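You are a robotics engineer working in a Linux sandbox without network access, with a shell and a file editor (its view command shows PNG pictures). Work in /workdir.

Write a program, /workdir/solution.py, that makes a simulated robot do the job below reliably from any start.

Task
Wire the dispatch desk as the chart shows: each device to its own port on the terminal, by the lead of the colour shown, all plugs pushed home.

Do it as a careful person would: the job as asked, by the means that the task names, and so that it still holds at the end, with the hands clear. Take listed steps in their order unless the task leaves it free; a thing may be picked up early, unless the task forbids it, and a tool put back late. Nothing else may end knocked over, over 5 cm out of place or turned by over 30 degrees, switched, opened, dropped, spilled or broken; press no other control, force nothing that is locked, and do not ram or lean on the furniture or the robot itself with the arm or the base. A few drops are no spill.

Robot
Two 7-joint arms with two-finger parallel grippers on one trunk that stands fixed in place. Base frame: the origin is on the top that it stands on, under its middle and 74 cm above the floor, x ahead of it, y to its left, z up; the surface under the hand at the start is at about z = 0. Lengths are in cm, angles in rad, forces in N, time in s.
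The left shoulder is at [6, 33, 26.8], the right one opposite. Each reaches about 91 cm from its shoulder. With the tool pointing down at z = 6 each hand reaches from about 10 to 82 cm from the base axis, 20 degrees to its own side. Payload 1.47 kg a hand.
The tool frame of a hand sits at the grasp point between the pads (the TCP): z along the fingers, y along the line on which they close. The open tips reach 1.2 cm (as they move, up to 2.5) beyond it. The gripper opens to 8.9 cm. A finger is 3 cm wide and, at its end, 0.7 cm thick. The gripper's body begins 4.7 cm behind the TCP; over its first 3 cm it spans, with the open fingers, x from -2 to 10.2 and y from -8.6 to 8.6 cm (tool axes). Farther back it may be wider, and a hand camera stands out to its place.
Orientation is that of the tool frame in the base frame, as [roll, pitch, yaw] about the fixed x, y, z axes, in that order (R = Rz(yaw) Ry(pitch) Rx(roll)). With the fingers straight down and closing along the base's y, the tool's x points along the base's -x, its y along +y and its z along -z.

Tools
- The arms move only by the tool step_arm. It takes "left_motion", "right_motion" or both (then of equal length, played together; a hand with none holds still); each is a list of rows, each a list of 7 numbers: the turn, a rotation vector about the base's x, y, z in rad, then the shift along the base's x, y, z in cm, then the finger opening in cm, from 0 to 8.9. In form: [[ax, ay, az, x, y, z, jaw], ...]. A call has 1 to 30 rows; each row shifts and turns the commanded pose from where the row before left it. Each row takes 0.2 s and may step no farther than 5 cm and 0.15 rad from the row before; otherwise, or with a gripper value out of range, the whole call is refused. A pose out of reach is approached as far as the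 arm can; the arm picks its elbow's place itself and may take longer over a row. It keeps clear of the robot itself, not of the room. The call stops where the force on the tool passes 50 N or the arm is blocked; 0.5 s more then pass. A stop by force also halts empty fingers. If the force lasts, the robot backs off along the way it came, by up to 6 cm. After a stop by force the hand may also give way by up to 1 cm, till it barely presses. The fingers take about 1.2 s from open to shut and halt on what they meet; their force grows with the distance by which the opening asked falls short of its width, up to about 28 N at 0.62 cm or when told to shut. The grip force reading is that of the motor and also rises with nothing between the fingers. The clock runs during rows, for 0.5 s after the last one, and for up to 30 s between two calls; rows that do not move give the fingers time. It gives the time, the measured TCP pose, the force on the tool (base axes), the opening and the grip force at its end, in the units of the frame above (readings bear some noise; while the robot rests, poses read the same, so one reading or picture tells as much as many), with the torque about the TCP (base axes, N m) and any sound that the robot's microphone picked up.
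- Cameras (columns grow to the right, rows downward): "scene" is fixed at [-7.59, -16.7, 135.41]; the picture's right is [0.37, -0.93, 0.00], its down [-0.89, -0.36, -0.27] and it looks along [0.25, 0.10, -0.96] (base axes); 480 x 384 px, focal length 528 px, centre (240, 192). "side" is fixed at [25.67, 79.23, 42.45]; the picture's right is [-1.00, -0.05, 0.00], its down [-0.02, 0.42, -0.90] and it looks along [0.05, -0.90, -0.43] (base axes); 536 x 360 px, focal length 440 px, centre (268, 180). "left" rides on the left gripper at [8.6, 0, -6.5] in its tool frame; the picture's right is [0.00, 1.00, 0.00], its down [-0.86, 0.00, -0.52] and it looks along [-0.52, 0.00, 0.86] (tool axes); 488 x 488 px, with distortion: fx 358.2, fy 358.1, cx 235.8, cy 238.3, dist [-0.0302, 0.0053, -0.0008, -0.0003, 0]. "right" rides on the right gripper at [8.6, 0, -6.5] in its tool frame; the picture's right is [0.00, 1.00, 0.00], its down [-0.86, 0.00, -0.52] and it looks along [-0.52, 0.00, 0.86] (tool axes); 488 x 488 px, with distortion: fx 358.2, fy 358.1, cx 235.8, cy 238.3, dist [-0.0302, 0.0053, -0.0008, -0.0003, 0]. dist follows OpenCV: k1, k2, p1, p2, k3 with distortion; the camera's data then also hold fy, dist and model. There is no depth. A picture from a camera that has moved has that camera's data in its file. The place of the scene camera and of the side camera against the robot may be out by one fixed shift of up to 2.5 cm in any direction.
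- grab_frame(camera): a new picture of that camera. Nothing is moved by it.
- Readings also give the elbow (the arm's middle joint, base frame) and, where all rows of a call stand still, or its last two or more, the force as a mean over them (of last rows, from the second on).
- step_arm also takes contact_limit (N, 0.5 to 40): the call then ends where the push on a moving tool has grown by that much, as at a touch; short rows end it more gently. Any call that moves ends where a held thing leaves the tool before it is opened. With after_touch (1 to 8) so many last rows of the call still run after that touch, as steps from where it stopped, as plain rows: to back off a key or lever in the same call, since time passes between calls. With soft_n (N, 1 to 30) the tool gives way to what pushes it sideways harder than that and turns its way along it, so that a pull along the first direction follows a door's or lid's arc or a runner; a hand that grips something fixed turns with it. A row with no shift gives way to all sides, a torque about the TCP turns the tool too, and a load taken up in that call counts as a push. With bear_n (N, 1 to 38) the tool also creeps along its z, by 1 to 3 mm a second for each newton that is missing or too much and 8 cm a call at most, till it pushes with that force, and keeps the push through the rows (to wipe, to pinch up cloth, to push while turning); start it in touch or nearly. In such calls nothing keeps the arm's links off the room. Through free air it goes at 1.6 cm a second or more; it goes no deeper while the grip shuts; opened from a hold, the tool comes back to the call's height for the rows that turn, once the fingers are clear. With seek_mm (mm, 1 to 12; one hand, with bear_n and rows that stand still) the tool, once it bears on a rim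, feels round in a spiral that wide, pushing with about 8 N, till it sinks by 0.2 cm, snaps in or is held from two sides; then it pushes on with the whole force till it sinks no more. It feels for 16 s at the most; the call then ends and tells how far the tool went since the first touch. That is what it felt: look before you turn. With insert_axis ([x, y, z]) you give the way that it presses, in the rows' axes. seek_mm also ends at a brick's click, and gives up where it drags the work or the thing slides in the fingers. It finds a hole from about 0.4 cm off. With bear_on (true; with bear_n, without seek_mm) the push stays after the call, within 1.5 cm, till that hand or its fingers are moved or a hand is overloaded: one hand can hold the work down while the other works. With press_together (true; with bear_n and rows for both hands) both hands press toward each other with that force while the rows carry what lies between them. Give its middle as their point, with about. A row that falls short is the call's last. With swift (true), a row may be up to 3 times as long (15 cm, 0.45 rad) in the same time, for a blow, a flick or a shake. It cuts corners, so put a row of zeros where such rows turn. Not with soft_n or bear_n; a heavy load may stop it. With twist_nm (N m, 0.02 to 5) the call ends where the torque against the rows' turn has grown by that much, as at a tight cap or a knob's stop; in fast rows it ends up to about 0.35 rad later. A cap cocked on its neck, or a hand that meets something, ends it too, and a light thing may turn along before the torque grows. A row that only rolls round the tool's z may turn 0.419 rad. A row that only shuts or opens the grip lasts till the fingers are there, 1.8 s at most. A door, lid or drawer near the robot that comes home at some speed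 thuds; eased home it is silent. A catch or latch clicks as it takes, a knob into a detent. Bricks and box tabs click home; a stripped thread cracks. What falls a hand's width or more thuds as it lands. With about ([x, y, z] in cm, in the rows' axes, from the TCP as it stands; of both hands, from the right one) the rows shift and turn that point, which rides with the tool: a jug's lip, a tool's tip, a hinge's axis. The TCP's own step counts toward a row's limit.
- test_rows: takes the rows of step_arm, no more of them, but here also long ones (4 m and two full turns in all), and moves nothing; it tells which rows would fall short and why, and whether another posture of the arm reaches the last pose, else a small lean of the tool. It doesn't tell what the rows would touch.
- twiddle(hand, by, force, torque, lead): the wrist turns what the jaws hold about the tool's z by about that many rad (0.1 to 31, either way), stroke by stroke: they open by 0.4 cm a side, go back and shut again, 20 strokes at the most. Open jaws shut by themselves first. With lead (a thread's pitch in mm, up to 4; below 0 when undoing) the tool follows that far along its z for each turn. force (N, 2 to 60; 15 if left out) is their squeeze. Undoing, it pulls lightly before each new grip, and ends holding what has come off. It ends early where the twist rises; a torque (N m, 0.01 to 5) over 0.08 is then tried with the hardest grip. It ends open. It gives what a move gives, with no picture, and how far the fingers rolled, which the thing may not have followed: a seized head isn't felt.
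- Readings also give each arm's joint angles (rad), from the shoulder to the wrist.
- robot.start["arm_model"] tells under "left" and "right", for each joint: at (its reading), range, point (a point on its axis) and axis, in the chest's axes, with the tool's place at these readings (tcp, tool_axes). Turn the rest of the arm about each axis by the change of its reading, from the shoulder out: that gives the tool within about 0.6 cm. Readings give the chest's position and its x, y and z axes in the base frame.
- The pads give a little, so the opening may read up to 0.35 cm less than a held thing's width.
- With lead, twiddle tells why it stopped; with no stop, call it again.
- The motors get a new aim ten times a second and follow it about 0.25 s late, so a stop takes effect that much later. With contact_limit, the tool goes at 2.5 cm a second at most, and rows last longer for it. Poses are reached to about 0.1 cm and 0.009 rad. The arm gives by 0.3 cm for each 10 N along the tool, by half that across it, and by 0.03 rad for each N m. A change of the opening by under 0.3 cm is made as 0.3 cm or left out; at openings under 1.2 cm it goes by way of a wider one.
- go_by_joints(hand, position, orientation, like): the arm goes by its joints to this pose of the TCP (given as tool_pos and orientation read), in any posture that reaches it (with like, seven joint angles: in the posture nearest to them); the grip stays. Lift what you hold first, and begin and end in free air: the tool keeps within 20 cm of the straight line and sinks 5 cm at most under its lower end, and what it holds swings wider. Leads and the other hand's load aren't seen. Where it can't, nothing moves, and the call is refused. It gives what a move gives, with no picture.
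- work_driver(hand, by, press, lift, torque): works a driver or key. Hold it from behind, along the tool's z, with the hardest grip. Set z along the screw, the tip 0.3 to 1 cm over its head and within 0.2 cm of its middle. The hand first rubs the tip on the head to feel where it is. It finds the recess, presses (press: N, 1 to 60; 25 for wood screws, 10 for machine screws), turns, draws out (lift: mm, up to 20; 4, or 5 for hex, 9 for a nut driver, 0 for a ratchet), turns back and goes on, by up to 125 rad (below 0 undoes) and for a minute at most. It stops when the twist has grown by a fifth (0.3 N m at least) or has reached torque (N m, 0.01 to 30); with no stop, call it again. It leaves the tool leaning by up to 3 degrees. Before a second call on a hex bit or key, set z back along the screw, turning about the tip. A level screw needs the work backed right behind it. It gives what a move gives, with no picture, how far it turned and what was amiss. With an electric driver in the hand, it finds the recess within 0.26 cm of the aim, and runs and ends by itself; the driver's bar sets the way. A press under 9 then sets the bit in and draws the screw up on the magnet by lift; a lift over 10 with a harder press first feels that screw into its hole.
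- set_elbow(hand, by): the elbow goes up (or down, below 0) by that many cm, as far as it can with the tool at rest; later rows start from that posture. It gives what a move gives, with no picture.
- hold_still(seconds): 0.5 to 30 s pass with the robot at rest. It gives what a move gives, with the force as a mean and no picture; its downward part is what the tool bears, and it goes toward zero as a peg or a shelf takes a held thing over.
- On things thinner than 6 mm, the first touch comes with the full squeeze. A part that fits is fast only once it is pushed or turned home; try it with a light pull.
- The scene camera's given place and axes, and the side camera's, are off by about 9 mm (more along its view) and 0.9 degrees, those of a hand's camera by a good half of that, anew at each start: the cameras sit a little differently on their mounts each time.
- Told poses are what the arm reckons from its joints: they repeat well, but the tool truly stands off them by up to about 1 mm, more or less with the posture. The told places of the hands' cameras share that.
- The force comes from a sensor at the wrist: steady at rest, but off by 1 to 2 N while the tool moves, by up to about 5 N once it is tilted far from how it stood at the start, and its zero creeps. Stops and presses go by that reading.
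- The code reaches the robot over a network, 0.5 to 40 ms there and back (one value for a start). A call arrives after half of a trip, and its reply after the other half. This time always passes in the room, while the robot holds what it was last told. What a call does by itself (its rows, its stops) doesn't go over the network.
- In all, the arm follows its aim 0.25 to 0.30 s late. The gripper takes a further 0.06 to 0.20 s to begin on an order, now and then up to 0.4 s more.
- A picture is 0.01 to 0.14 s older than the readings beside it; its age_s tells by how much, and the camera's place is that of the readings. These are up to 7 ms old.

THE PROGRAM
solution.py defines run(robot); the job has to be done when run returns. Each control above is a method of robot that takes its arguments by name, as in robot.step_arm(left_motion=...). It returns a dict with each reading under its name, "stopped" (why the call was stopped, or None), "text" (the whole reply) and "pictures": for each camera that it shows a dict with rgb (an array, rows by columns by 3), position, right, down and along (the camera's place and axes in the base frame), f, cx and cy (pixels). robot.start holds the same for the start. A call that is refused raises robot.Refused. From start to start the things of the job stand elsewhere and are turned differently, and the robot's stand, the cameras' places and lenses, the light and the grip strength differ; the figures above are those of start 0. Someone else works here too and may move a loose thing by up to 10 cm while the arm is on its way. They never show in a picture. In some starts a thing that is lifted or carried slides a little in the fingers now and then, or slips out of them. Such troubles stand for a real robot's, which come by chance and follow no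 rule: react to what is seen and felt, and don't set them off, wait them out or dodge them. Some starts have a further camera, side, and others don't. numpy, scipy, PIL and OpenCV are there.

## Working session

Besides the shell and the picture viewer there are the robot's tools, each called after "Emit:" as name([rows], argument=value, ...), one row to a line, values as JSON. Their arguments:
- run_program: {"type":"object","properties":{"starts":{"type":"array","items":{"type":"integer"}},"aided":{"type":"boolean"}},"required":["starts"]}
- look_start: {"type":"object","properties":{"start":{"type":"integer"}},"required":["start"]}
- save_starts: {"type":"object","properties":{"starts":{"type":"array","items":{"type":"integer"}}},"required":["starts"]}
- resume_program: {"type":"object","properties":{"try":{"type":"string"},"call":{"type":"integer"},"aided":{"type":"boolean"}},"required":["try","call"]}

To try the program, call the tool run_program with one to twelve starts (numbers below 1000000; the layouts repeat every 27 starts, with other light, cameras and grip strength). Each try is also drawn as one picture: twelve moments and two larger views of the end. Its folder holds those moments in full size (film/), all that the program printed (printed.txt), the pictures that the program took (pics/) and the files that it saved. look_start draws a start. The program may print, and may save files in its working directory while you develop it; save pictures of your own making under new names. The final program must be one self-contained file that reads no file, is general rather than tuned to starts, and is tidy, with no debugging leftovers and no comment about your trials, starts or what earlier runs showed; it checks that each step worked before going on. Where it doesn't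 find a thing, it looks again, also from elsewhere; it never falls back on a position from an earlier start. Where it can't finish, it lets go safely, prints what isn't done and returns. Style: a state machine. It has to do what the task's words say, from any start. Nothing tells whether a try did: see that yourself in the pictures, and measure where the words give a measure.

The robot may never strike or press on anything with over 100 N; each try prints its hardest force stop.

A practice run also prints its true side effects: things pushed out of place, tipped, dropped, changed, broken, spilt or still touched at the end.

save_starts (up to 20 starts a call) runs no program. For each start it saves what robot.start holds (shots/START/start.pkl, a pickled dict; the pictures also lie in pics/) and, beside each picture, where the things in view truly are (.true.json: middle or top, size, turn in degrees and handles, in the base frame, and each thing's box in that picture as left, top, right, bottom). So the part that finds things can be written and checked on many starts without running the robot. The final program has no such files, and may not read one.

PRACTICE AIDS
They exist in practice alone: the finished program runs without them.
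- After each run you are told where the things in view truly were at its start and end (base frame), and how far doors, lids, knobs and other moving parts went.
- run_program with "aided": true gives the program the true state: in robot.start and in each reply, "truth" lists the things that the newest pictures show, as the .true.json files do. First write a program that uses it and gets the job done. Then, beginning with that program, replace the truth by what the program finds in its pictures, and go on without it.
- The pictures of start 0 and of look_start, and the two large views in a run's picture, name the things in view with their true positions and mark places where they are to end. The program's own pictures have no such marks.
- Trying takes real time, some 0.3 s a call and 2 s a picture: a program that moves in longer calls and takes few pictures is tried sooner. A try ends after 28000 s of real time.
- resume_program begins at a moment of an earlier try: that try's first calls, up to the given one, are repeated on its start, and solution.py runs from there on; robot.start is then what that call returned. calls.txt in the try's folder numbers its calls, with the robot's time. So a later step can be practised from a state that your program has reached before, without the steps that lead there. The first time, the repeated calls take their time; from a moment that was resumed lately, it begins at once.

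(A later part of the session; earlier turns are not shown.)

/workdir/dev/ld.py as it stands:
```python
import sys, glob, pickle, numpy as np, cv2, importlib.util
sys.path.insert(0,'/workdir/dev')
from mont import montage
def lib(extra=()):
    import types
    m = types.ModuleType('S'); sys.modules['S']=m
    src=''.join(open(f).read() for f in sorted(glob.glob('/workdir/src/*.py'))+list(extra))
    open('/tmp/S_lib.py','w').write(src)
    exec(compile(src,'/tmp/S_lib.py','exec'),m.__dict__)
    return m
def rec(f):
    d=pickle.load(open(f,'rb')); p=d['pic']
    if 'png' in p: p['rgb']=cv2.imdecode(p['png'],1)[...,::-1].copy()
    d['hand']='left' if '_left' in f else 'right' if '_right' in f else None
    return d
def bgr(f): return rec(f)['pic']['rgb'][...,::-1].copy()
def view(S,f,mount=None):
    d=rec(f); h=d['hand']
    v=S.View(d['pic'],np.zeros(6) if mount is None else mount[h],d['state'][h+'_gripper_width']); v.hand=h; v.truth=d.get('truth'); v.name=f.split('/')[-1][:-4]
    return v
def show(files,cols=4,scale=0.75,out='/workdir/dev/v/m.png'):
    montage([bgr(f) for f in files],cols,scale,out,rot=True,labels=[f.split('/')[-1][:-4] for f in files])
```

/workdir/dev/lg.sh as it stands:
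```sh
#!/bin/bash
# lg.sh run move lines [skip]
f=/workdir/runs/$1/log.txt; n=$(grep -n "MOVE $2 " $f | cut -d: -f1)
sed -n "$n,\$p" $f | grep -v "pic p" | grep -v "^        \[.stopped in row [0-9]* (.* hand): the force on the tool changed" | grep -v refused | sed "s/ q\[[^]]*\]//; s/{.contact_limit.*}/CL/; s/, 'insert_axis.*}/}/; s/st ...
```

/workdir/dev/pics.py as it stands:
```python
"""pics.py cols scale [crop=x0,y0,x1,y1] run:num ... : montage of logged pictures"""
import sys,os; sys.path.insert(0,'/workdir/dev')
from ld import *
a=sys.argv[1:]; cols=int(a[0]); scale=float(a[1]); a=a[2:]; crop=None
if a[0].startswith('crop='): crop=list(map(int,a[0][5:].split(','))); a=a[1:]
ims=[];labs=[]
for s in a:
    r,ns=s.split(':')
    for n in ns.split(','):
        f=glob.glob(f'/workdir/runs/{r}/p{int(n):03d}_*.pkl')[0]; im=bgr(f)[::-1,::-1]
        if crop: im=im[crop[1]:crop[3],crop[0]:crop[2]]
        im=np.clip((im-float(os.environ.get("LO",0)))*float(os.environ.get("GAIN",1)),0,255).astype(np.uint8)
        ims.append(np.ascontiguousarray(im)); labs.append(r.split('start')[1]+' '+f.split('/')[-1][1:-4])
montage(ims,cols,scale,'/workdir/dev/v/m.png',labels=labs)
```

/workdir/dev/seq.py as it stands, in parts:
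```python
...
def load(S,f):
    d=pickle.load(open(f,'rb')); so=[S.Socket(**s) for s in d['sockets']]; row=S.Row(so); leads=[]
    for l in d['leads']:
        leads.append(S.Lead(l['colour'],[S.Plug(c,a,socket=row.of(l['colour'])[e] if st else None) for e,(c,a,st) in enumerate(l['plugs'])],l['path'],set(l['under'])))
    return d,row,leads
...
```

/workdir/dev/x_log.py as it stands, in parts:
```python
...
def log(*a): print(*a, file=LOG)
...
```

View /workdir/dev/v/m.png

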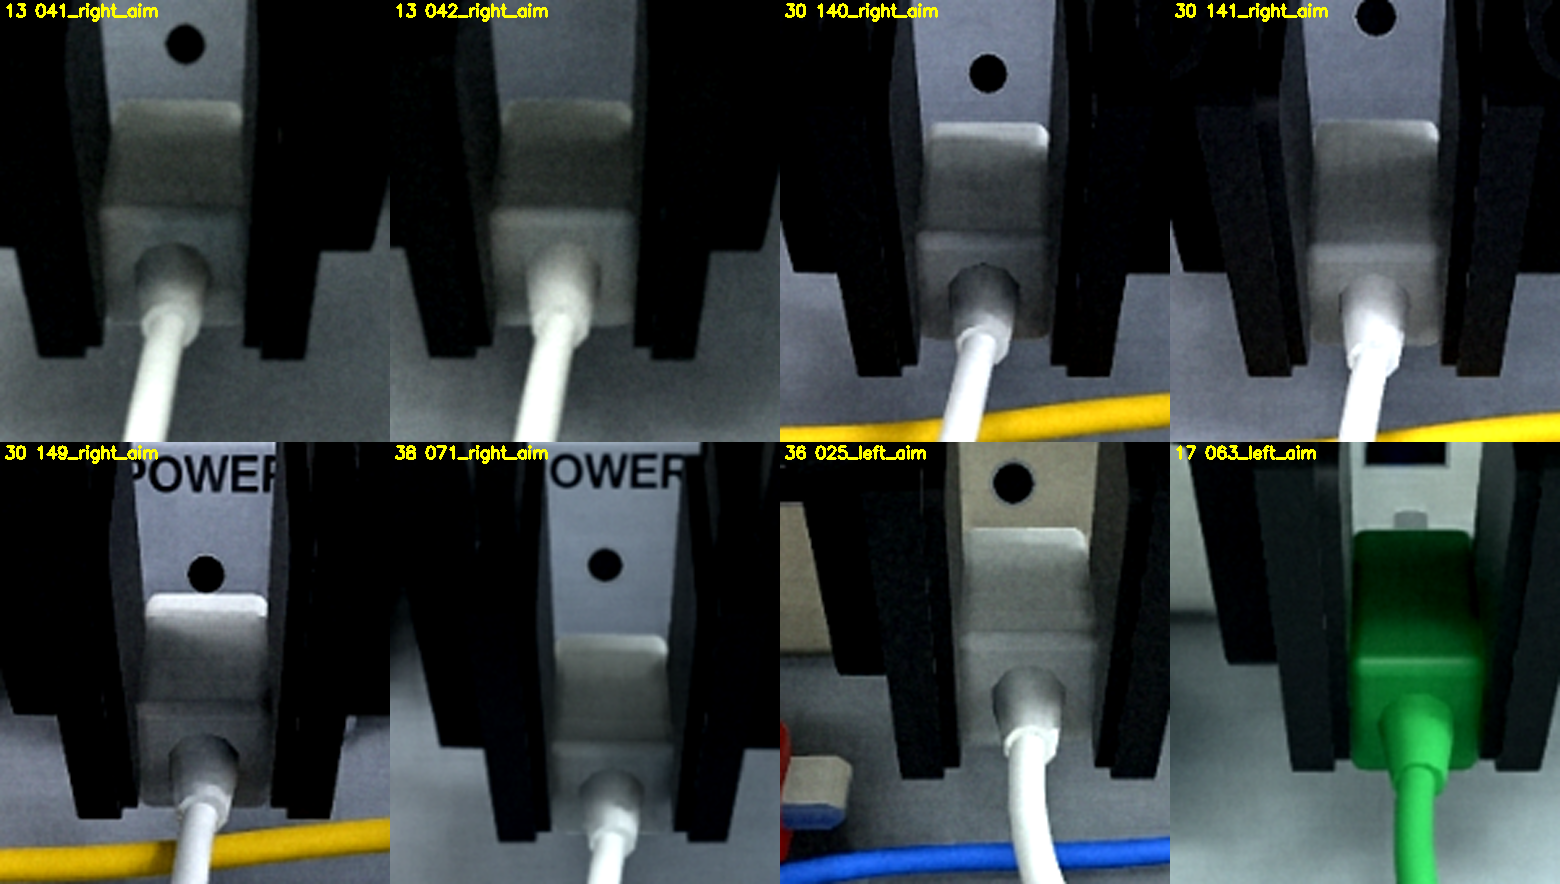

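```bash
cd /workdir && python3 dev/seq.py 014_start17 1 28 4 0.28; grep "MOVE\|pic p.*approach" runs/014_start17/log.txt | cut -c1-60 | paste - - | awk '{print $2,$3,$NF}' | tr '\n' ';'
```

```text
1 wcR p017_right_approach;2 rpR p024_right_approach;3 gpR p031_right_approach;4 bIL p038_left_approach;5 wIR p046_right_approach;6 bIR p054_right_approach;7 gIL p062_left_approach;8 gIL p070_left_approach;9 gIR p080_right_approach;10 gIL p090_left_approach;11 wIL p101_left_approach;12 gcL p109_left_approach;13 gIL p116_left_approach;14 yIR p124_right_approach;15 rcL p132_left_approach;16 yIL p139_left_approach;17 rIR p147_right_approach;18 rcR p155_right_approach;19 rIL p162_left_approach;20 gcR p170_right_approach;21 gpL p177_left_approach;22 gIL p184_left_approach;23 gIR p191_right_approach;24 gIL p198_left_approach;25 gIR p205_right_approach;26 gIL p212_left_approach;27 gpR p219_right_approach;28 gIR p226_right_approach;
```

View /workdir/dev/v/m.png

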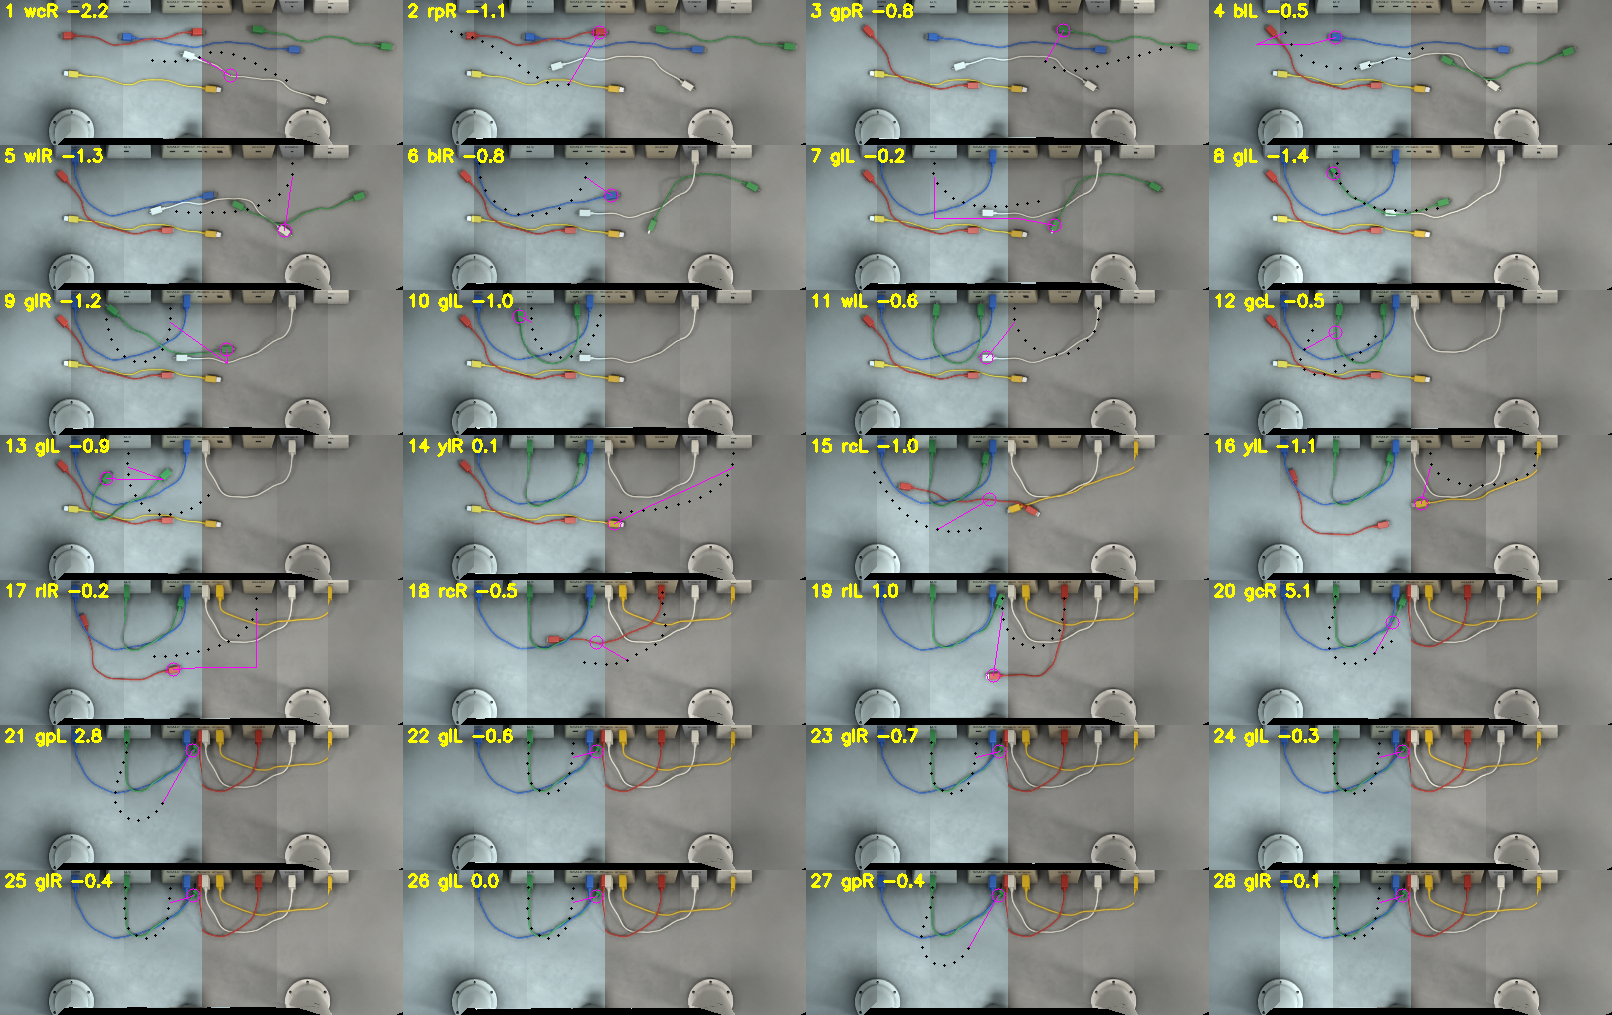

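```bash
cd /workdir && GAIN=1.3 python3 dev/pics.py 5 2.0 crop=165,90,325,290 014_start17:31,62,70,80,90,116,124,147,184,38 ; cp dev/v/m.png dev/v/m2.png; ls runs/014_start30/p*_look.pkl | tail -18 | head -6; python3 dev/pics.py 3 1.0 014_start30:208,209,214,220 014_start17:170,171; W=200 bash dev/lg.sh 014_start17 20 14; tail -12 runs/014_start30/log.txt | cut -c1-250
```

```text
runs/014_start30/p194_left_look.pkl
runs/014_start30/p195_right_look.pkl
runs/014_start30/p196_left_look.pkl
runs/014_start30/p197_right_look.pkl
runs/014_start30/p198_left_look.pkl
runs/014_start30/p199_right_look.pkl
MOVE 20 gcR cost 5.05 way [[31.0, 2.0, -35.0], [22.0, 7.0, -63.0]]
== approach
#600 [1059.3] r [30.56, 1.72, 9.47] h-34.7 l-0.2 r0.1 F[-0.2, 0.4, -0.6] w2.56 
['stops so far: 1, the hardest at 50 N']
== grip
#602 [1063.4] r [30.63, 1.66, 2.53] h-34.7 l-0.2 r0.1 F[-0.3, 0.7, 0.0] w2.6 CL STOP15 touch
['stops so far: 1, the hardest at 50 N', "STOP15 touch
#603 [1065.1] r [30.71, 1.72, 2.56] h-34.7 l-0.2 r0.2 F[1.6, 1.6, 0.0] w0.36 
['stops so far: 1, the hardest at 50 N']
#604 [1066.1] r [30.71, 1.72, 2.56] h-34.7 l-0.2 r0.2 F[1.7, 1.6, 0.1] w0.36 
['stops so far: 1, the hardest at 50 N']
== carry
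#605 [1068.1] r [30.78, 1.71, 4.93] h-34.7 l-0.3 r0.1 F[2.6, 1.7, -3.1] w0.36 CL STOP7 touch
['stops so far: 1, the hardest at 50 N', "STOP7 touch
   #725 [1154.3] r [23.01, -27.53, 26.99] h0.1 l-27.1 r0.0 F[0.3, 0.0, 1.7] w8.89 q[0.7, -0.7, -0.4, 2.5, -0.1, 1.8, -2.7]   (3s)
   pic p210_left_look
   pic p211_right_look
   #728 [1156.4] l [23.01, 49.45, 26.98] h59.3 l-27.3 r-0.1 F[0.7, -0.4, -0.1] w8.86 q[0.3, -0.8, -0.9, 2.3, -0.3, 1.8, -2.4]   (2s)
   #728 [1156.4] r [22.99, -44.6, 26.93] h-49.3 l-27.1 r-0.3 F[0.8, -0.6, 0.4] w8.89 q[0.3, -0.8, -0.8, 2.4, -0.2, 1.8, -2.5]   (2s)
   pic p212_left_look
   pic p213_right_look
   leads [('red', 37.0, [], '', [1.0, 1.0]), ('yellow', 40.1, [], {'white', 'red', 'blue'}, [1.0, 1.0]), ('green', 36.8, [], '', [1.0, 1.0]), ('blue', 22.2, [0], {'red', 'yellow'}, [0.0, 1.0]), ('white', 40.0, [], {'red', 'blue'}, [1.0, 1.0])]
== plan
== finish
   #731 [1159.6] go_by_jointsr [21.97, -51.97, 38.06] h-69.9 l0.1 r0.1 F[0.9, -0.3, 0.8] w8.89 q[-0.3, -0.8, -0.3, 2.2, -0.2, 1.7, -2.5] {'hand': 'right', 'position': [22.0, -52.0, 38.0], 'like': [np.float64(-0.870903457075653), -0.2, 0.0, 2.3, 0.0, 
   #732 [1161.1] go_by_jointsl [22.07, 51.99, 38.0] h70.0 l-0.0 r-0.3 F[0.5, -0.6, -0.1] w8.86 q[-0.3, -0.8, -0.3, 2.2, -0.2, 1.7, -2.5] {'hand': 'left', 'position': [22.0, 52.0, 38.0], 'like': [np.float64(-0.870903457075653), -0.2, 0.0, 2.3, 0.0, 1.Traceback (most recent call last):
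  File "/workdir/dev/pics.py", line 10, in <module>
    f=glob.glob(f'/workdir/runs/{r}/p{int(n):03d}_*.pkl')[0]; im=bgr(f)[::-1,::-1]
      ~~~~~~~~~~~~~~~~~~~~~~~~~~~~~~~~~~~~~~~~~~~~~~~~~~~^^^
IndexError: list index out of range
```

View /workdir/dev/v/m2.png

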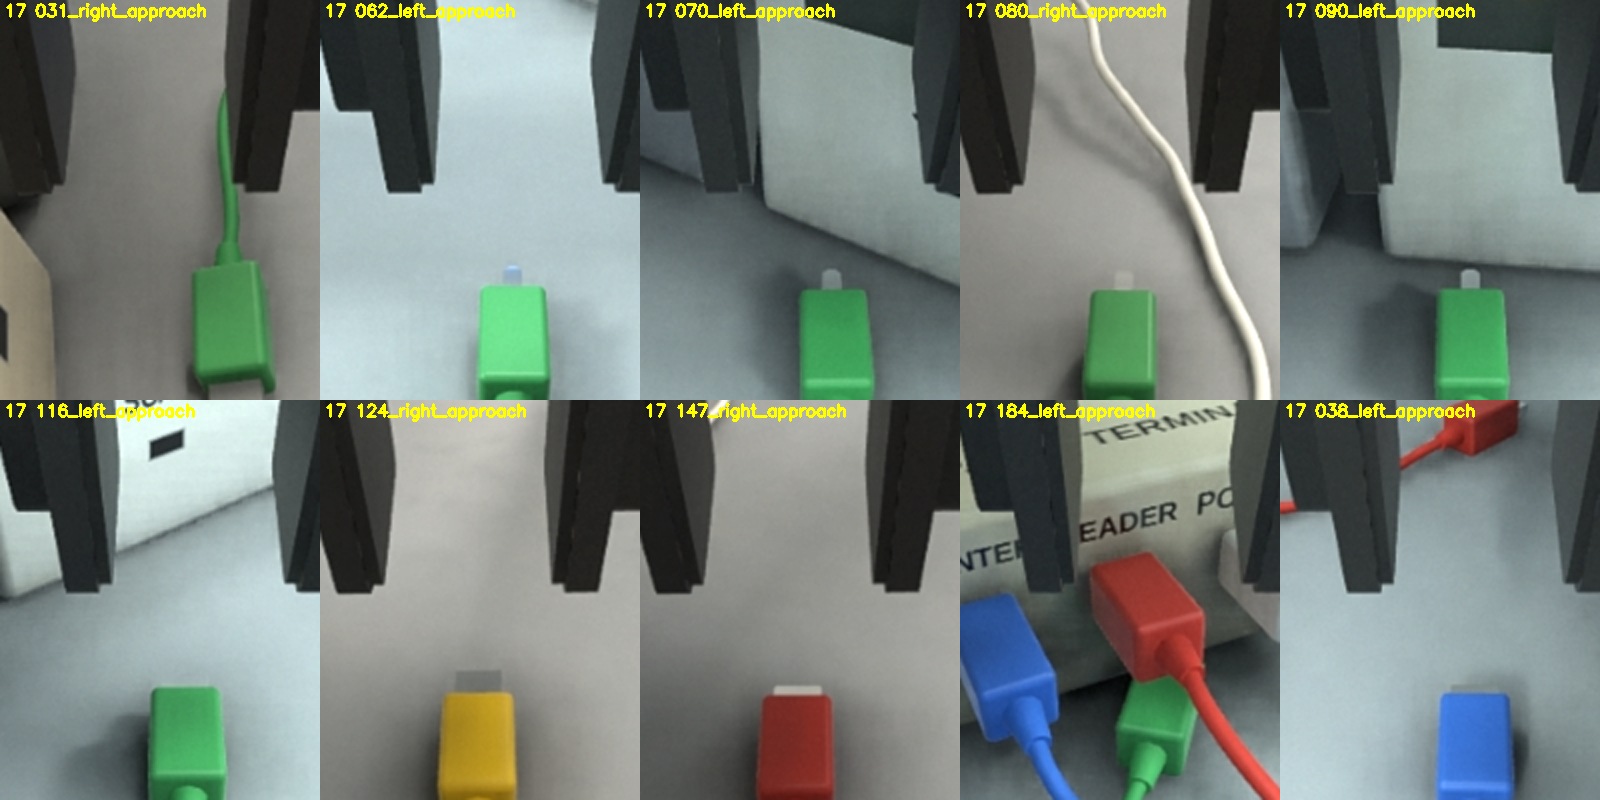

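View /workdir/dev/v/m.png

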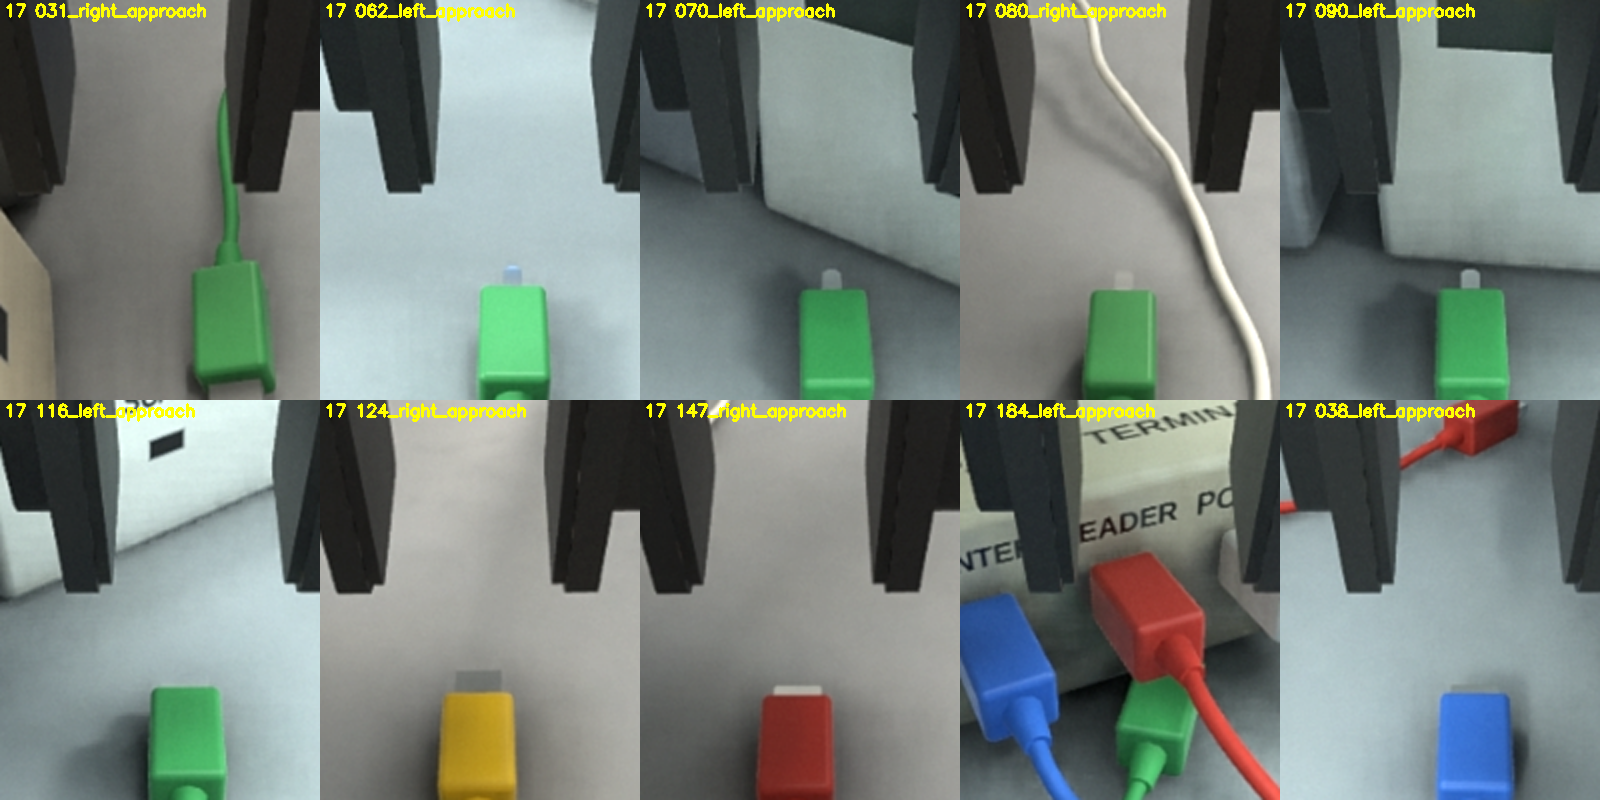

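```bash
cd /workdir && python3 dev/seq.py 014_start16 1 28 4 0.28; cp dev/v/m.png dev/v/m2.png;  python3 dev/seq.py 014_start15 1 28 4 0.28
```

```text
(no output)
```

View /workdir/dev/v/m2.png

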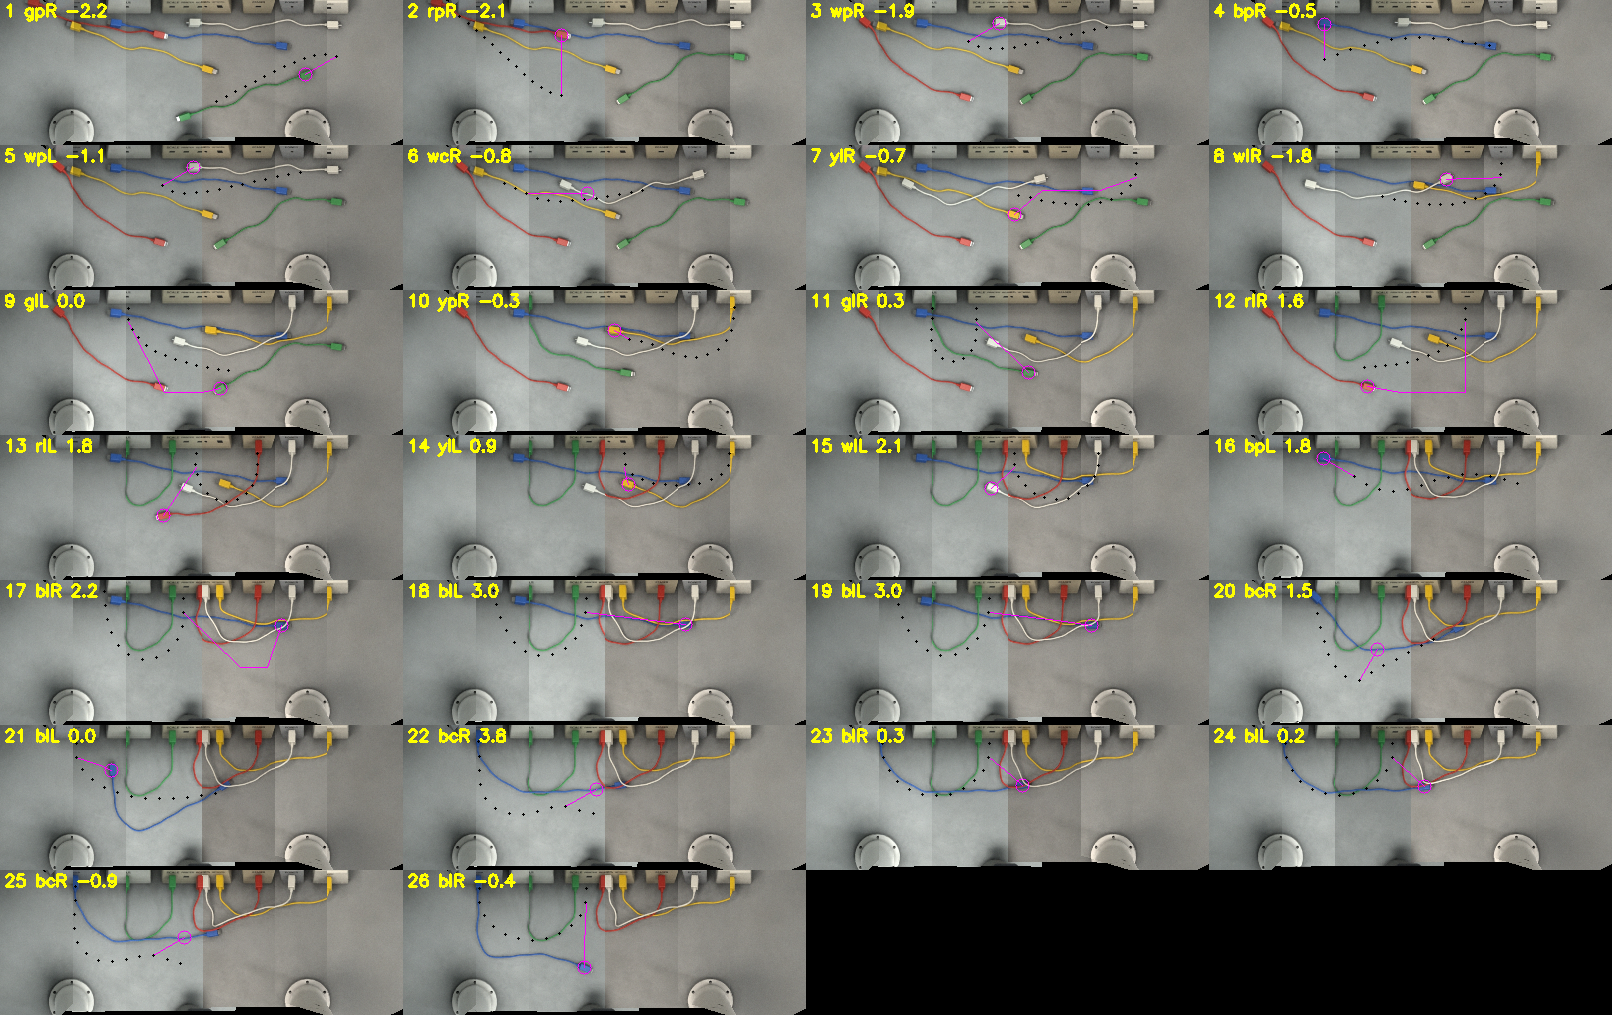

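View /workdir/dev/v/m.png

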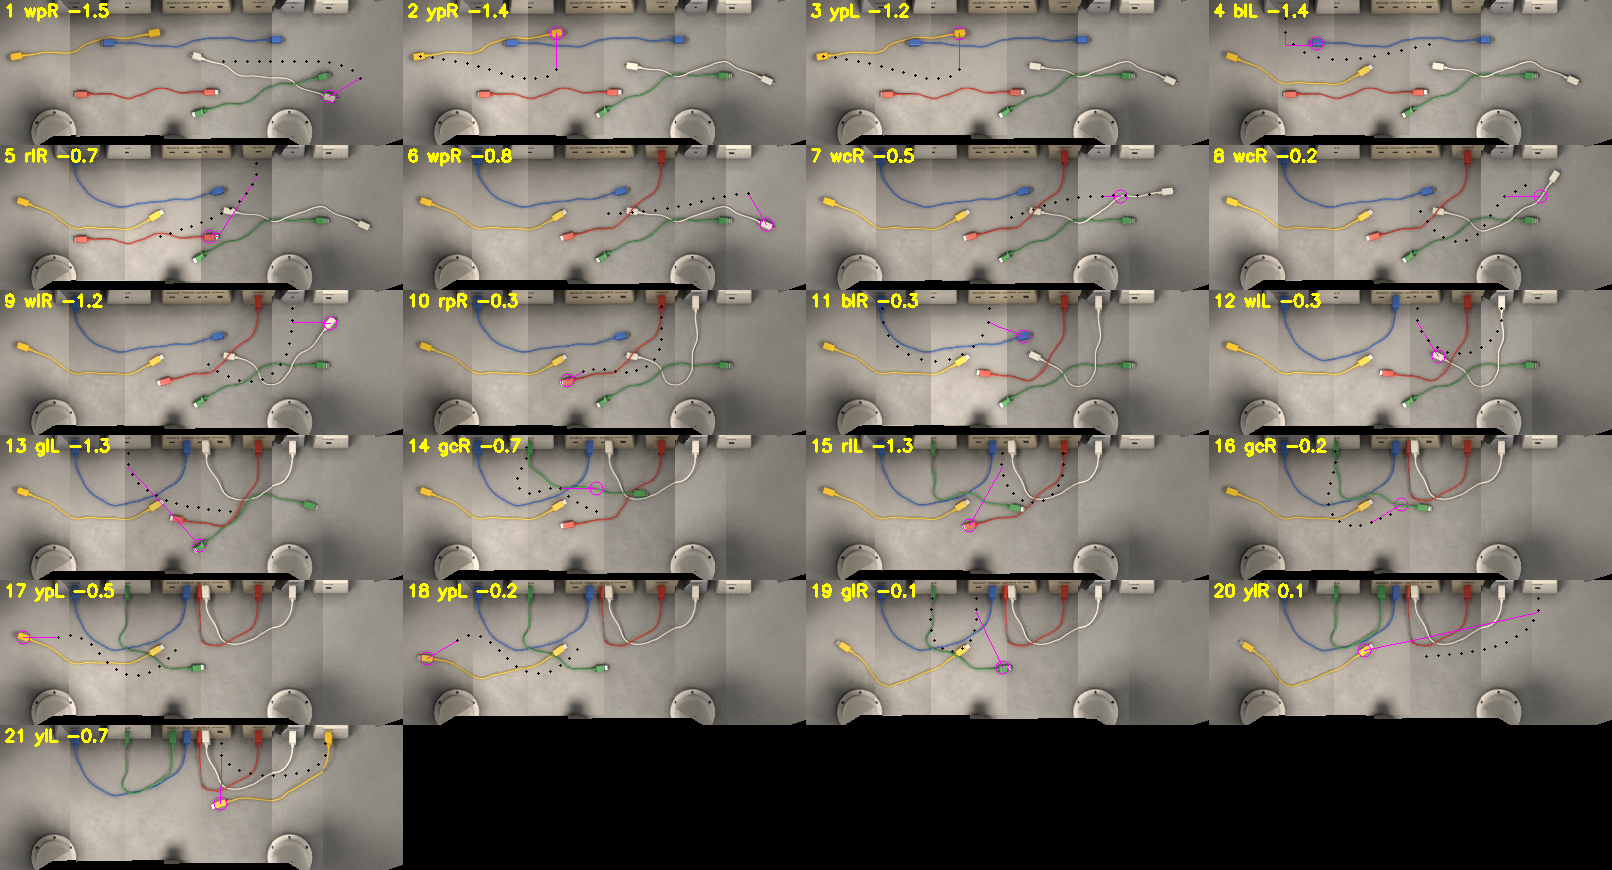

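```bash
cd /workdir && python3 - <<'EOF'
import re,glob,json
for f in sorted(glob.glob('runs/01[14]*/log.txt')):
    out=[]
    for blk in open(f).read().split('   MOVE ')[1:]:
        tag=blk.split()[1]
        if tag[1]!='I' or '== aim' not in blk: continue
        w=re.findall(r' w(\d\.\d+) ',blk.split('== carry')[0])[-1]; w2=re.findall(r' w(\d\.\d+) ',blk.split('== aim')[1])[0]
        out.append(f"{tag[0]}{tag[2]}{w[2:]}/{w2[2:]}")
    print(f.split('/')[1][9:],' '.join(out))
d=json.load(open(glob.glob('shots/0/*scene.true.json')[0] if glob.glob('shots/0/*scene.true.json') else glob.glob('shots/0/**/*.true.json',recursive=True)[0]))
for t in (d if isinstance(d,list) else d.get('things',d))[:20]: print(t)
EOF
grep -c "heard:.*pop" runs/014*/log.txt; grep -h "heard:" runs/014*/log.txt | grep -o "heard: [^']*" | sort | uniq -c; W=170 bash dev/lg.sh 014_start17 8 60 | grep -v "stops so far" | sed -n '/== aim/,/== look/p' | head -30
```

```text
10 wR68/72 bL72/72 bR68/72 wL72/72 gL72/72 gR68/72 rR68/72 yR68/72 yL72/72 rL72/72
11 wL68/72 rR68/72 rL68/72 wL68/72 gL68/72 gL76/72 bL72/72 bL72/72 yL72/72
3 bR68/73 wL68/73 bR68/73 gL73/73 gR68/73 yR68/73 rL68/73 yL68/73 wR68/73
9 wR73/67 wR67/73 bR67/73 gL73/73 bL67/73 yR67/73 yR67/73
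13 wL67/72 bL67/72 wR67/72 bR67/72 rR67/72 rL67/72 gL72/72 gR67/72 yR72/67 yL67/72
14 bL72/72 rR68/72 wR68/72 yR72/72 bR72/72 rL72/72 wL72/72 gL68/72 gR68/72 yL68/72
15 bL68/68 rR68/72 wR68/68 bR68/72 wL72/68 gL72/72 rL68/72 gR72/72 yR68/68 yL68/72
16 yR73/73 wR68/73 gL68/73 gR68/73 rR73/73 rL73/73 yL73/73 wL68/73 bL73/68 bR68/73
17 bL68/72 wR72/72 bR72/72 gL6/6 gL6/6 gR6/6 gL6/6 wL68/72 gL72/72 yR72/72 yL72/72 rR72/72 rL68/72
30 yR73/73 gL73/73 yL69/73 rR73/73 gR69/73 rL58/58 wL69/73 rL69/73 wR69/73 wR73/73 wR73/69 wL73/69 bR73/73
36 wL68/73 rR68/73 bL73/73 rL73/73 wR68/73 yR68/73 yL68/73 gL68/73 gR68/73 bR68/73
38 rR72/72 wR72/72 wR68/72 wR68/68 rL68/72 gL72/72 wL72/72 gL68/72 yR68/68 yL68/72 bL72/72 bR72/72
{'name': 'blue lead', 'centre': [33.5, -5.5, 0.5], 'corners': [[30.7, -26.2, 0.8], [30.7, -26.2, 0.8], [35.2, 15.5, 0.9], [35.2, 15.5, 0.9]], 'top_z': 0.9, 'box': [243, 150, 278, 236]}
{'name': 'blue plug', 'centre': [35.4, 17.7, 0.8], 'size': [1.7, 1.6, 4.9], 'yaw': -6.0, 'tilt': 89, 'foot_top_z': [0.0, 1.7], 'box': [233, 235, 246, 254]}
{'name': 'blue plug', 'centre': [30.3, -28.5, 0.8], 'size': [1.7, 1.6, 4.9], 'yaw': 171.0, 'tilt': 90, 'foot_top_z': [0.0, 1.6], 'box': [275, 142, 283, 152]}
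{'name': 'green lead', 'centre': [17.1, -25.1, 0.3], 'corners': [[15.0, -9.6, 0.8], [19.2, -40.7, 0.8], [19.2, -40.7, 0.8], [15.0, -9.6, 0.8]], 'top_z': 0.8, 'box': [319, 132, 346, 177]}
{'name': 'green plug', 'centre': [14.7, -7.3, 0.8], 'size': [1.7, 1.6, 4.9], 'yaw': 8.0, 'tilt': 90, 'foot_top_z': [0.0, 1.6], 'box': [343, 177, 354, 189]}
{'name': 'green plug', 'centre': [19.5, -42.9, 0.8], 'size': [1.7, 1.6, 4.9], 'yaw': -172.0, 'tilt': 90, 'foot_top_z': [0.0, 1.6], 'box': [314, 126, 322, 134]}
{'name': 'red lead', 'centre': [34.5, 8.3, 0.3], 'corners': [[32.6, 23.8, 0.8], [36.2, -7.2, 0.8], [36.2, -7.2, 0.8], [32.6, 23.8, 0.8]], 'top_z': 0.8, 'box': [241, 181, 261, 266]}
{'name': 'red plug', 'centre': [32.4, 26.0, 0.8], 'size': [1.7, 1.6, 4.9], 'yaw': 6.0, 'tilt': 90, 'foot_top_z': [0.0, 1.6], 'box': [247, 265, 259, 288]}
{'name': 'red plug', 'centre': [36.4, -9.5, 0.8], 'size': [1.7, 1.6, 4.9], 'yaw': -175.0, 'tilt': 90, 'foot_top_z': [0.0, 1.6], 'box': [245, 171, 253, 183]}
{'name': 'white lead', 'centre': [32.3, -16.5, 0.3], 'corners': [[31.3, 0.2, 0.8], [33.0, -33.2, 0.8], [33.0, -33.2, 0.8], [31.3, 0.2, 0.8]], 'top_z': 0.8, 'box': [258, 140, 281, 196]}
{'name': 'white plug', 'centre': [31.5, 2.5, 0.8], 'size': [1.7, 1.6, 5.0], 'yaw': -6.0, 'tilt': 90, 'foot_top_z': [0.0, 1.6], 'box': [263, 196, 273, 210]}
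{'name': 'white plug', 'centre': [32.6, -35.4, 0.8], 'size': [1.7, 1.6, 5.0], 'yaw': 170.0, 'tilt': 90, 'foot_top_z': [0.0, 1.6], 'box': [268, 133, 276, 142]}
{'name': 'yellow lead', 'centre': [21.5, 15.0, 0.3], 'corners': [[22.5, 32.2, 0.8], [20.4, -2.2, 0.8], [20.4, -2.2, 0.8], [22.5, 32.2, 0.8]], 'top_z': 0.8, 'box': [316, 193, 332, 305]}
{'name': 'yellow plug', 'centre': [22.7, 34.6, 0.8], 'size': [1.7, 1.6, 5.3], 'yaw': -4.0, 'tilt': 90, 'foot_top_z': [0.0, 1.6], 'box': [315, 304, 328, 336]}
{'name': 'yellow plug', 'centre': [20.2, -4.6, 0.8], 'size': [1.7, 1.6, 5.3], 'yaw': 176.0, 'tilt': 90, 'foot_top_z': [0.0, 1.6], 'box': [319, 181, 328, 195]}
{'name': 'wiring chart', 'centre': [64.2, -3.5, 13.3], 'size': [42.0, 19.3, 26.5], 'yaw': -92.0, 'tilt': 0, 'foot_top_z': [0.0, 26.5], 'box': [0, 47, 185, 243]}
runs/014_start13/log.txt:0
runs/014_start14/log.txt:0
runs/014_start15/log.txt:0
runs/014_start16/log.txt:0
runs/014_start17/log.txt:0
runs/014_start30/log.txt:0
runs/014_start36/log.txt:0
runs/014_start38/log.txt:0
     78 heard: snap
      1 heard: thud
== aim
#239 [415.1] l [32.54, 17.13, 5.6] h0.2 l10.4 r0.2 F[0.2, 0.4, -0.7] w1.6 CL
fit green q0.90 [33.57 17.18  3.49] d [ 0.05 -0.01  0.04] [-0.   -3.91  0.89]
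== insert
#241 [417.2] l [35.41, 17.06, 5.65] h0.3 l6.5 r-0.0 F[0.4, 0.1, -1.0] w1.6 CL
#242 [434.5] l [36.36, 17.48, 5.37] h-0.2 l-2.7 r0.4 F[-8.1, -1.3, -0.9] w1.6 {'bear_n': 25, 'seek_mm': 5}
['the left tool went since the first touch: [0.34, 0.38, -0.16]']
#243 [438.8] l [36.69, 17.5, 5.16] h-0.8 l-4.1 r0.9 F[-0.8, -0.1, -0.3] w1.6 CL STOP18 touch
== release
#244 [440.5] l [36.69, 17.5, 5.16] h-0.8 l-4.1 r0.9 F[-0.1, 0.0, -0.6] w2.39 
#245 [441.2] l [36.69, 17.5, 5.16] h-0.8 l-4.1 r0.9 F[0.0, 0.1, -0.4] w2.39 
#246 [443.0] l [36.63, 17.52, 12.18] h-0.8 l-4.1 r0.9 F[0.1, 0.2, -0.7] w2.39 
== check
#247 [444.7] l [36.72, 17.5, 25.02] h-0.8 l-4.3 r0.8 F[0.2, 0.3, -0.8] w6.44 
#248 [445.6] go_by_jointsl [35.03, 17.15, 25.02] h0.2 l-0.1 r-0.1 F[0.2, 0.4, -1.1] w6.44 {'hand': 'left', 'position': [35.03337779958697, 17.08284591435388, 25.0], 'like
#249 [446.8] l [34.99, 17.16, 16.03] h0.2 l-0.2 r-0.2 F[0.4, 0.5, -0.6] w6.44 
fit green q0.00 [37.53 17.08  3.38] d [0. 0. 0.] [ 0.  0. -0.]
#251 [448.0] l [33.0, 15.16, 16.01] h-0.1 l8.0 r-0.2 F[0.5, 0.2, -0.7] w6.44 
fit green q0.00 [37.53 17.08  3.38] d [-0.  0.  0.] [0. 0. 0.]
== look
== aim
#276 [488.7] r [32.3, 5.33, 5.59] h0.0 l11.4 r0.1 F[-0.9, 0.1, -0.3] w1.6 CL
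fit green q0.74 [33.43  5.36  3.44] d [-0.01  0.02  0.07] [ 0.   -5.34 -1.42]
== insert
#278 [491.6] r [35.16, 5.33, 5.64] h0.1 l6.1 r0.1 F[-0.8, 0.2, -0.5] w1.6 CL
```

```bash
cd /workdir && W=170 bash dev/lg.sh 014_start30 13 40 | grep -v "stops so far" | sed -n '/== approach/,/== look/p' | head -32;  W=170 bash dev/lg.sh 014_start38 6 60 | grep -v "stops so far" | sed -n '/== aim/,/== look/p' | head -24; grep -h -A1 "refused" runs/014*/log.txt | cut -c1-420
```

```text
== approach
#337 [555.5] l [28.48, -4.8, 9.79] h103.1 l12.0 r-0.1 F[0.0, -0.8, -0.2] w2.63 
fit red q0.91 [28.3  -3.42  0.55] d [ 0.27 -0.12 -0.18] [ 1.28 -2.59 -1.51]
== grip
#339 [559.1] l [28.5, -4.53, 2.74] h101.5 l12.0 r-0.1 F[0.0, -0.7, 0.0] w2.63 CL
#340 [560.4] l [28.51, -4.54, 2.74] h101.5 l12.0 r-0.1 F[0.1, -0.7, 0.1] w1.58 
#341 [561.4] l [28.5, -4.54, 2.74] h101.5 l12.0 r-0.1 F[0.1, -0.6, 0.1] w1.58 
== carry
#342 [566.9] l [32.41, -2.0, 7.77] h0.1 l12.1 r0.0 F[0.1, -0.7, -0.6] w1.58 CL
== aim
#343 [568.6] l [32.58, -1.98, 5.66] h0.0 l7.0 r0.0 F[0.2, -0.4, -0.3] w1.58 CL
fit red q0.95 [33.72 -2.03  3.42] d [ 0.17 -0.   -0.03] [-0.09 -1.22  0.38]
== insert
#345 [570.4] l [35.21, -2.0, 5.64] h0.1 l5.6 r-0.1 F[-0.2, -0.3, -0.6] w1.58 CL
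#346 [587.5] l [35.86, -2.72, 4.75] h-0.4 l5.4 r1.8 F[-7.5, -1.1, 2.1] w1.58 {'bear_n': 25, 'seek_mm': 5}
['the left tool went since the first touch: [0.01, -0.65, -0.86]']
#347 [594.0] l [37.32, -2.76, 4.04] h-1.6 l2.8 r2.7 F[-38.9, 1.4, 2.7] w1.58 CL
== release
#348 [595.1] l [37.39, -3.06, 4.02] h-0.8 l2.5 r2.6 F[-36.1, -5.0, -0.5] w2.3 
#349 [595.9] l [37.39, -3.06, 4.02] h-0.8 l2.5 r2.5 F[-36.0, -5.0, -0.5] w2.3 
#350 [598.4] l [39.67, -2.48, 11.52] h0.1 l5.3 r1.8 F[0.0, -0.4, -0.2] w2.41 
== check
#351 [600.3] l [39.88, -2.5, 25.11] h0.1 l5.3 r1.8 F[0.0, -0.4, -0.1] w2.41 
#352 [602.3] go_by_jointsl [21.96, 52.05, 37.97] h69.9 l0.1 r0.0 F[0.2, -0.2, -0.4] w2.41 {'hand': 'left', 'position': [22.0, 52.0, 38.0], 'like': [np.float64(-0.87090345
#353 [605.0] go_by_jointsr [35.03, -2.09, 25.02] h-0.2 l0.1 r0.1 F[-0.1, 0.4, 0.2] w8.89 {'hand': 'right', 'position': [35.00695834757559, -2.0144080045639523, 25.0], 'li
#354 [606.9] r [35.01, -2.02, 16.03] h-0.2 l0.1 r0.1 F[0.1, 0.3, 0.9] w6.48 
fit red q0.12 [38.   -2.02  3.35] d [ 0.49 -0.    0.02] [ 0.1  -0.18 -0.93]
#356 [608.0] r [32.95, 0.04, 16.02] h0.1 l8.0 r0.2 F[0.3, -0.2, -0.1] w6.48 
fit red q0.09 [38.13 -2.01  3.36] d [ 0.63 -0.    0.03] [ 0.04 -0.44 -0.25]
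== look
== aim
#172 [259.5] r [32.1, -29.04, 5.34] h-0.2 l15.7 r0.2 F[0.0, -0.1, -0.6] w1.72 CL
fit white q0.46 [ 33.69 -29.03   3.8 ] d [0.31 0.01 0.55] [ 0.1  -2.58 -1.65]
== insert
#174 [261.4] r [34.59, -29.06, 4.94] h-0.1 l13.3 r-0.1 F[-0.3, 0.0, -0.4] w1.72 CL
#175 [279.0] r [35.24, -29.23, 5.21] h0.3 l12.4 r-0.0 F[-8.7, 2.1, 0.3] w1.68 {'bear_n': 25, 'seek_mm': 5}
#176 [285.5] r [36.42, -29.29, 4.09] h0.4 l9.2 r-0.5 F[-36.7, 0.8, 2.3] w1.68 CL
== release
#177 [286.3] r [37.1, -29.27, 4.37] h0.0 l9.6 r-0.3 F[-2.5, -1.2, 0.6] w1.95  STOP1 the force on the tool passed its limit at 50 N (the readings are from after the stop);
#178 [287.3] r [37.08, -29.22, 4.36] h0.5 l10.0 r-0.1 F[-2.7, 1.3, -1.5] w2.31 
#179 [289.0] r [37.11, -29.34, 11.44] h0.5 l10.3 r-0.2 F[-0.3, -0.1, -0.8] w2.38 
== check
#180 [290.4] r [37.1, -29.23, 25.09] h0.4 l10.1 r-0.3 F[0.2, -0.3, -0.9] w6.44 
#181 [291.4] go_by_jointsr [34.92, -28.99, 24.98] h0.1 l0.0 r-0.0 F[0.0, -0.1, -0.8] w6.44 {'hand': 'right', 'position': [34.94993152119588, -29.046291841934824, 25.0], '
#182 [292.5] r [34.95, -29.05, 16.01] h0.0 l-0.0 r-0.0 F[0.0, -0.2, -0.6] w6.44 
fit white q0.10 [ 37.96 -29.05   3.3 ] d [ 0.51 -0.    0.02] [ 0.18 -0.19 -1.67]
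#184 [293.8] r [32.98, -27.1, 15.98] h-0.0 l8.1 r-0.1 F[-0.2, -0.1, -0.8] w6.44 
fit white q0.10 [ 38.09 -29.05   3.31] d [ 0.64 -0.    0.03] [ 0.07 -0.43 -0.46]
== look
   refused right [[15, -42, 3, -115, 0, -28], [15, -42, 8, -115, 0, -28], [20, -51, 8, -144, 0, -28], [20, -51, 3, -144, 0, -28]] right hand would fall short: row 3, 4, 5, 6 (row 3: the arm would meet the robot's body; short by 3.4 cm and 0.0 rad; another posture of the arm reaches the last pose)
   refused right [[15, -42, 3, -115, 0, -28], [15, -42, 8, -115, 0, -28], [23, -47, 8, -144, 0, -28], [23, -47, 3, -144, 0, -28]] right hand would fall short: row 3, 4, 5, 6 (row 3: the arm would meet the robot's body; short by 3.4 cm and 0.0 rad; another posture of the arm reaches the last pose)
   refused right [[15, -42, 3, -115, 0, -28], [15, -42, 8, -115, 0, -28], [23, -56, 8, -115, 0, -28], [23, -56, 3, -115, 0, -28]] right hand would fall short: row 3, 4, 5 (row 3: the arm would meet the robot's body; short by 3.4 cm and 0.0 rad; another posture of the arm reaches the last pose)
== plan
--
   refused left [[22, -36, 3, -93, 12, 0], [22, -36, 8, -93, 12, 0], [25, -33, 8, -62, 12, 0], [29, -31, 8, -31, 12, 0], [32, -29, 8, 0, 12, 0], [36, -29, 5, 0, 12, 0]] left hand would fall short: row 5 (row 5: the arm would meet the robot's body; short by 1.3 cm and 0.0 rad; another posture of the arm reaches the last pose)
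   refused left [[22, -36, 3, -93, 12, 0], [22, -36, 8, -93, 12, 0], [30, -36, 8, -93, 12, 0], [29, -36, 8, -56, 12, 0], [32, -29, 8, 0, 12, 0], [36, -29, 5, 0, 12, 0]] left hand would fall short: row 5, 8 (row 5: the arm would meet the robot's body; short by 1.3 cm and 0.0 rad; another posture of the arm reaches the last pose)
   refused left [[22, -36, 3, -93, 12, 0], [22, -36, 8, -93, 12, 0], [30, -33, 8, -93, 12, 0], [29, -28, 8, -56, 12, 0], [32, -29, 8, 0, 12, 0], [36, -29, 5, 0, 12, 0]] left hand would fall short: row 5 (row 5: the arm would meet the robot's body; short by 1.3 cm and 0.0 rad; another posture of the arm reaches the last pose)
== plan
```

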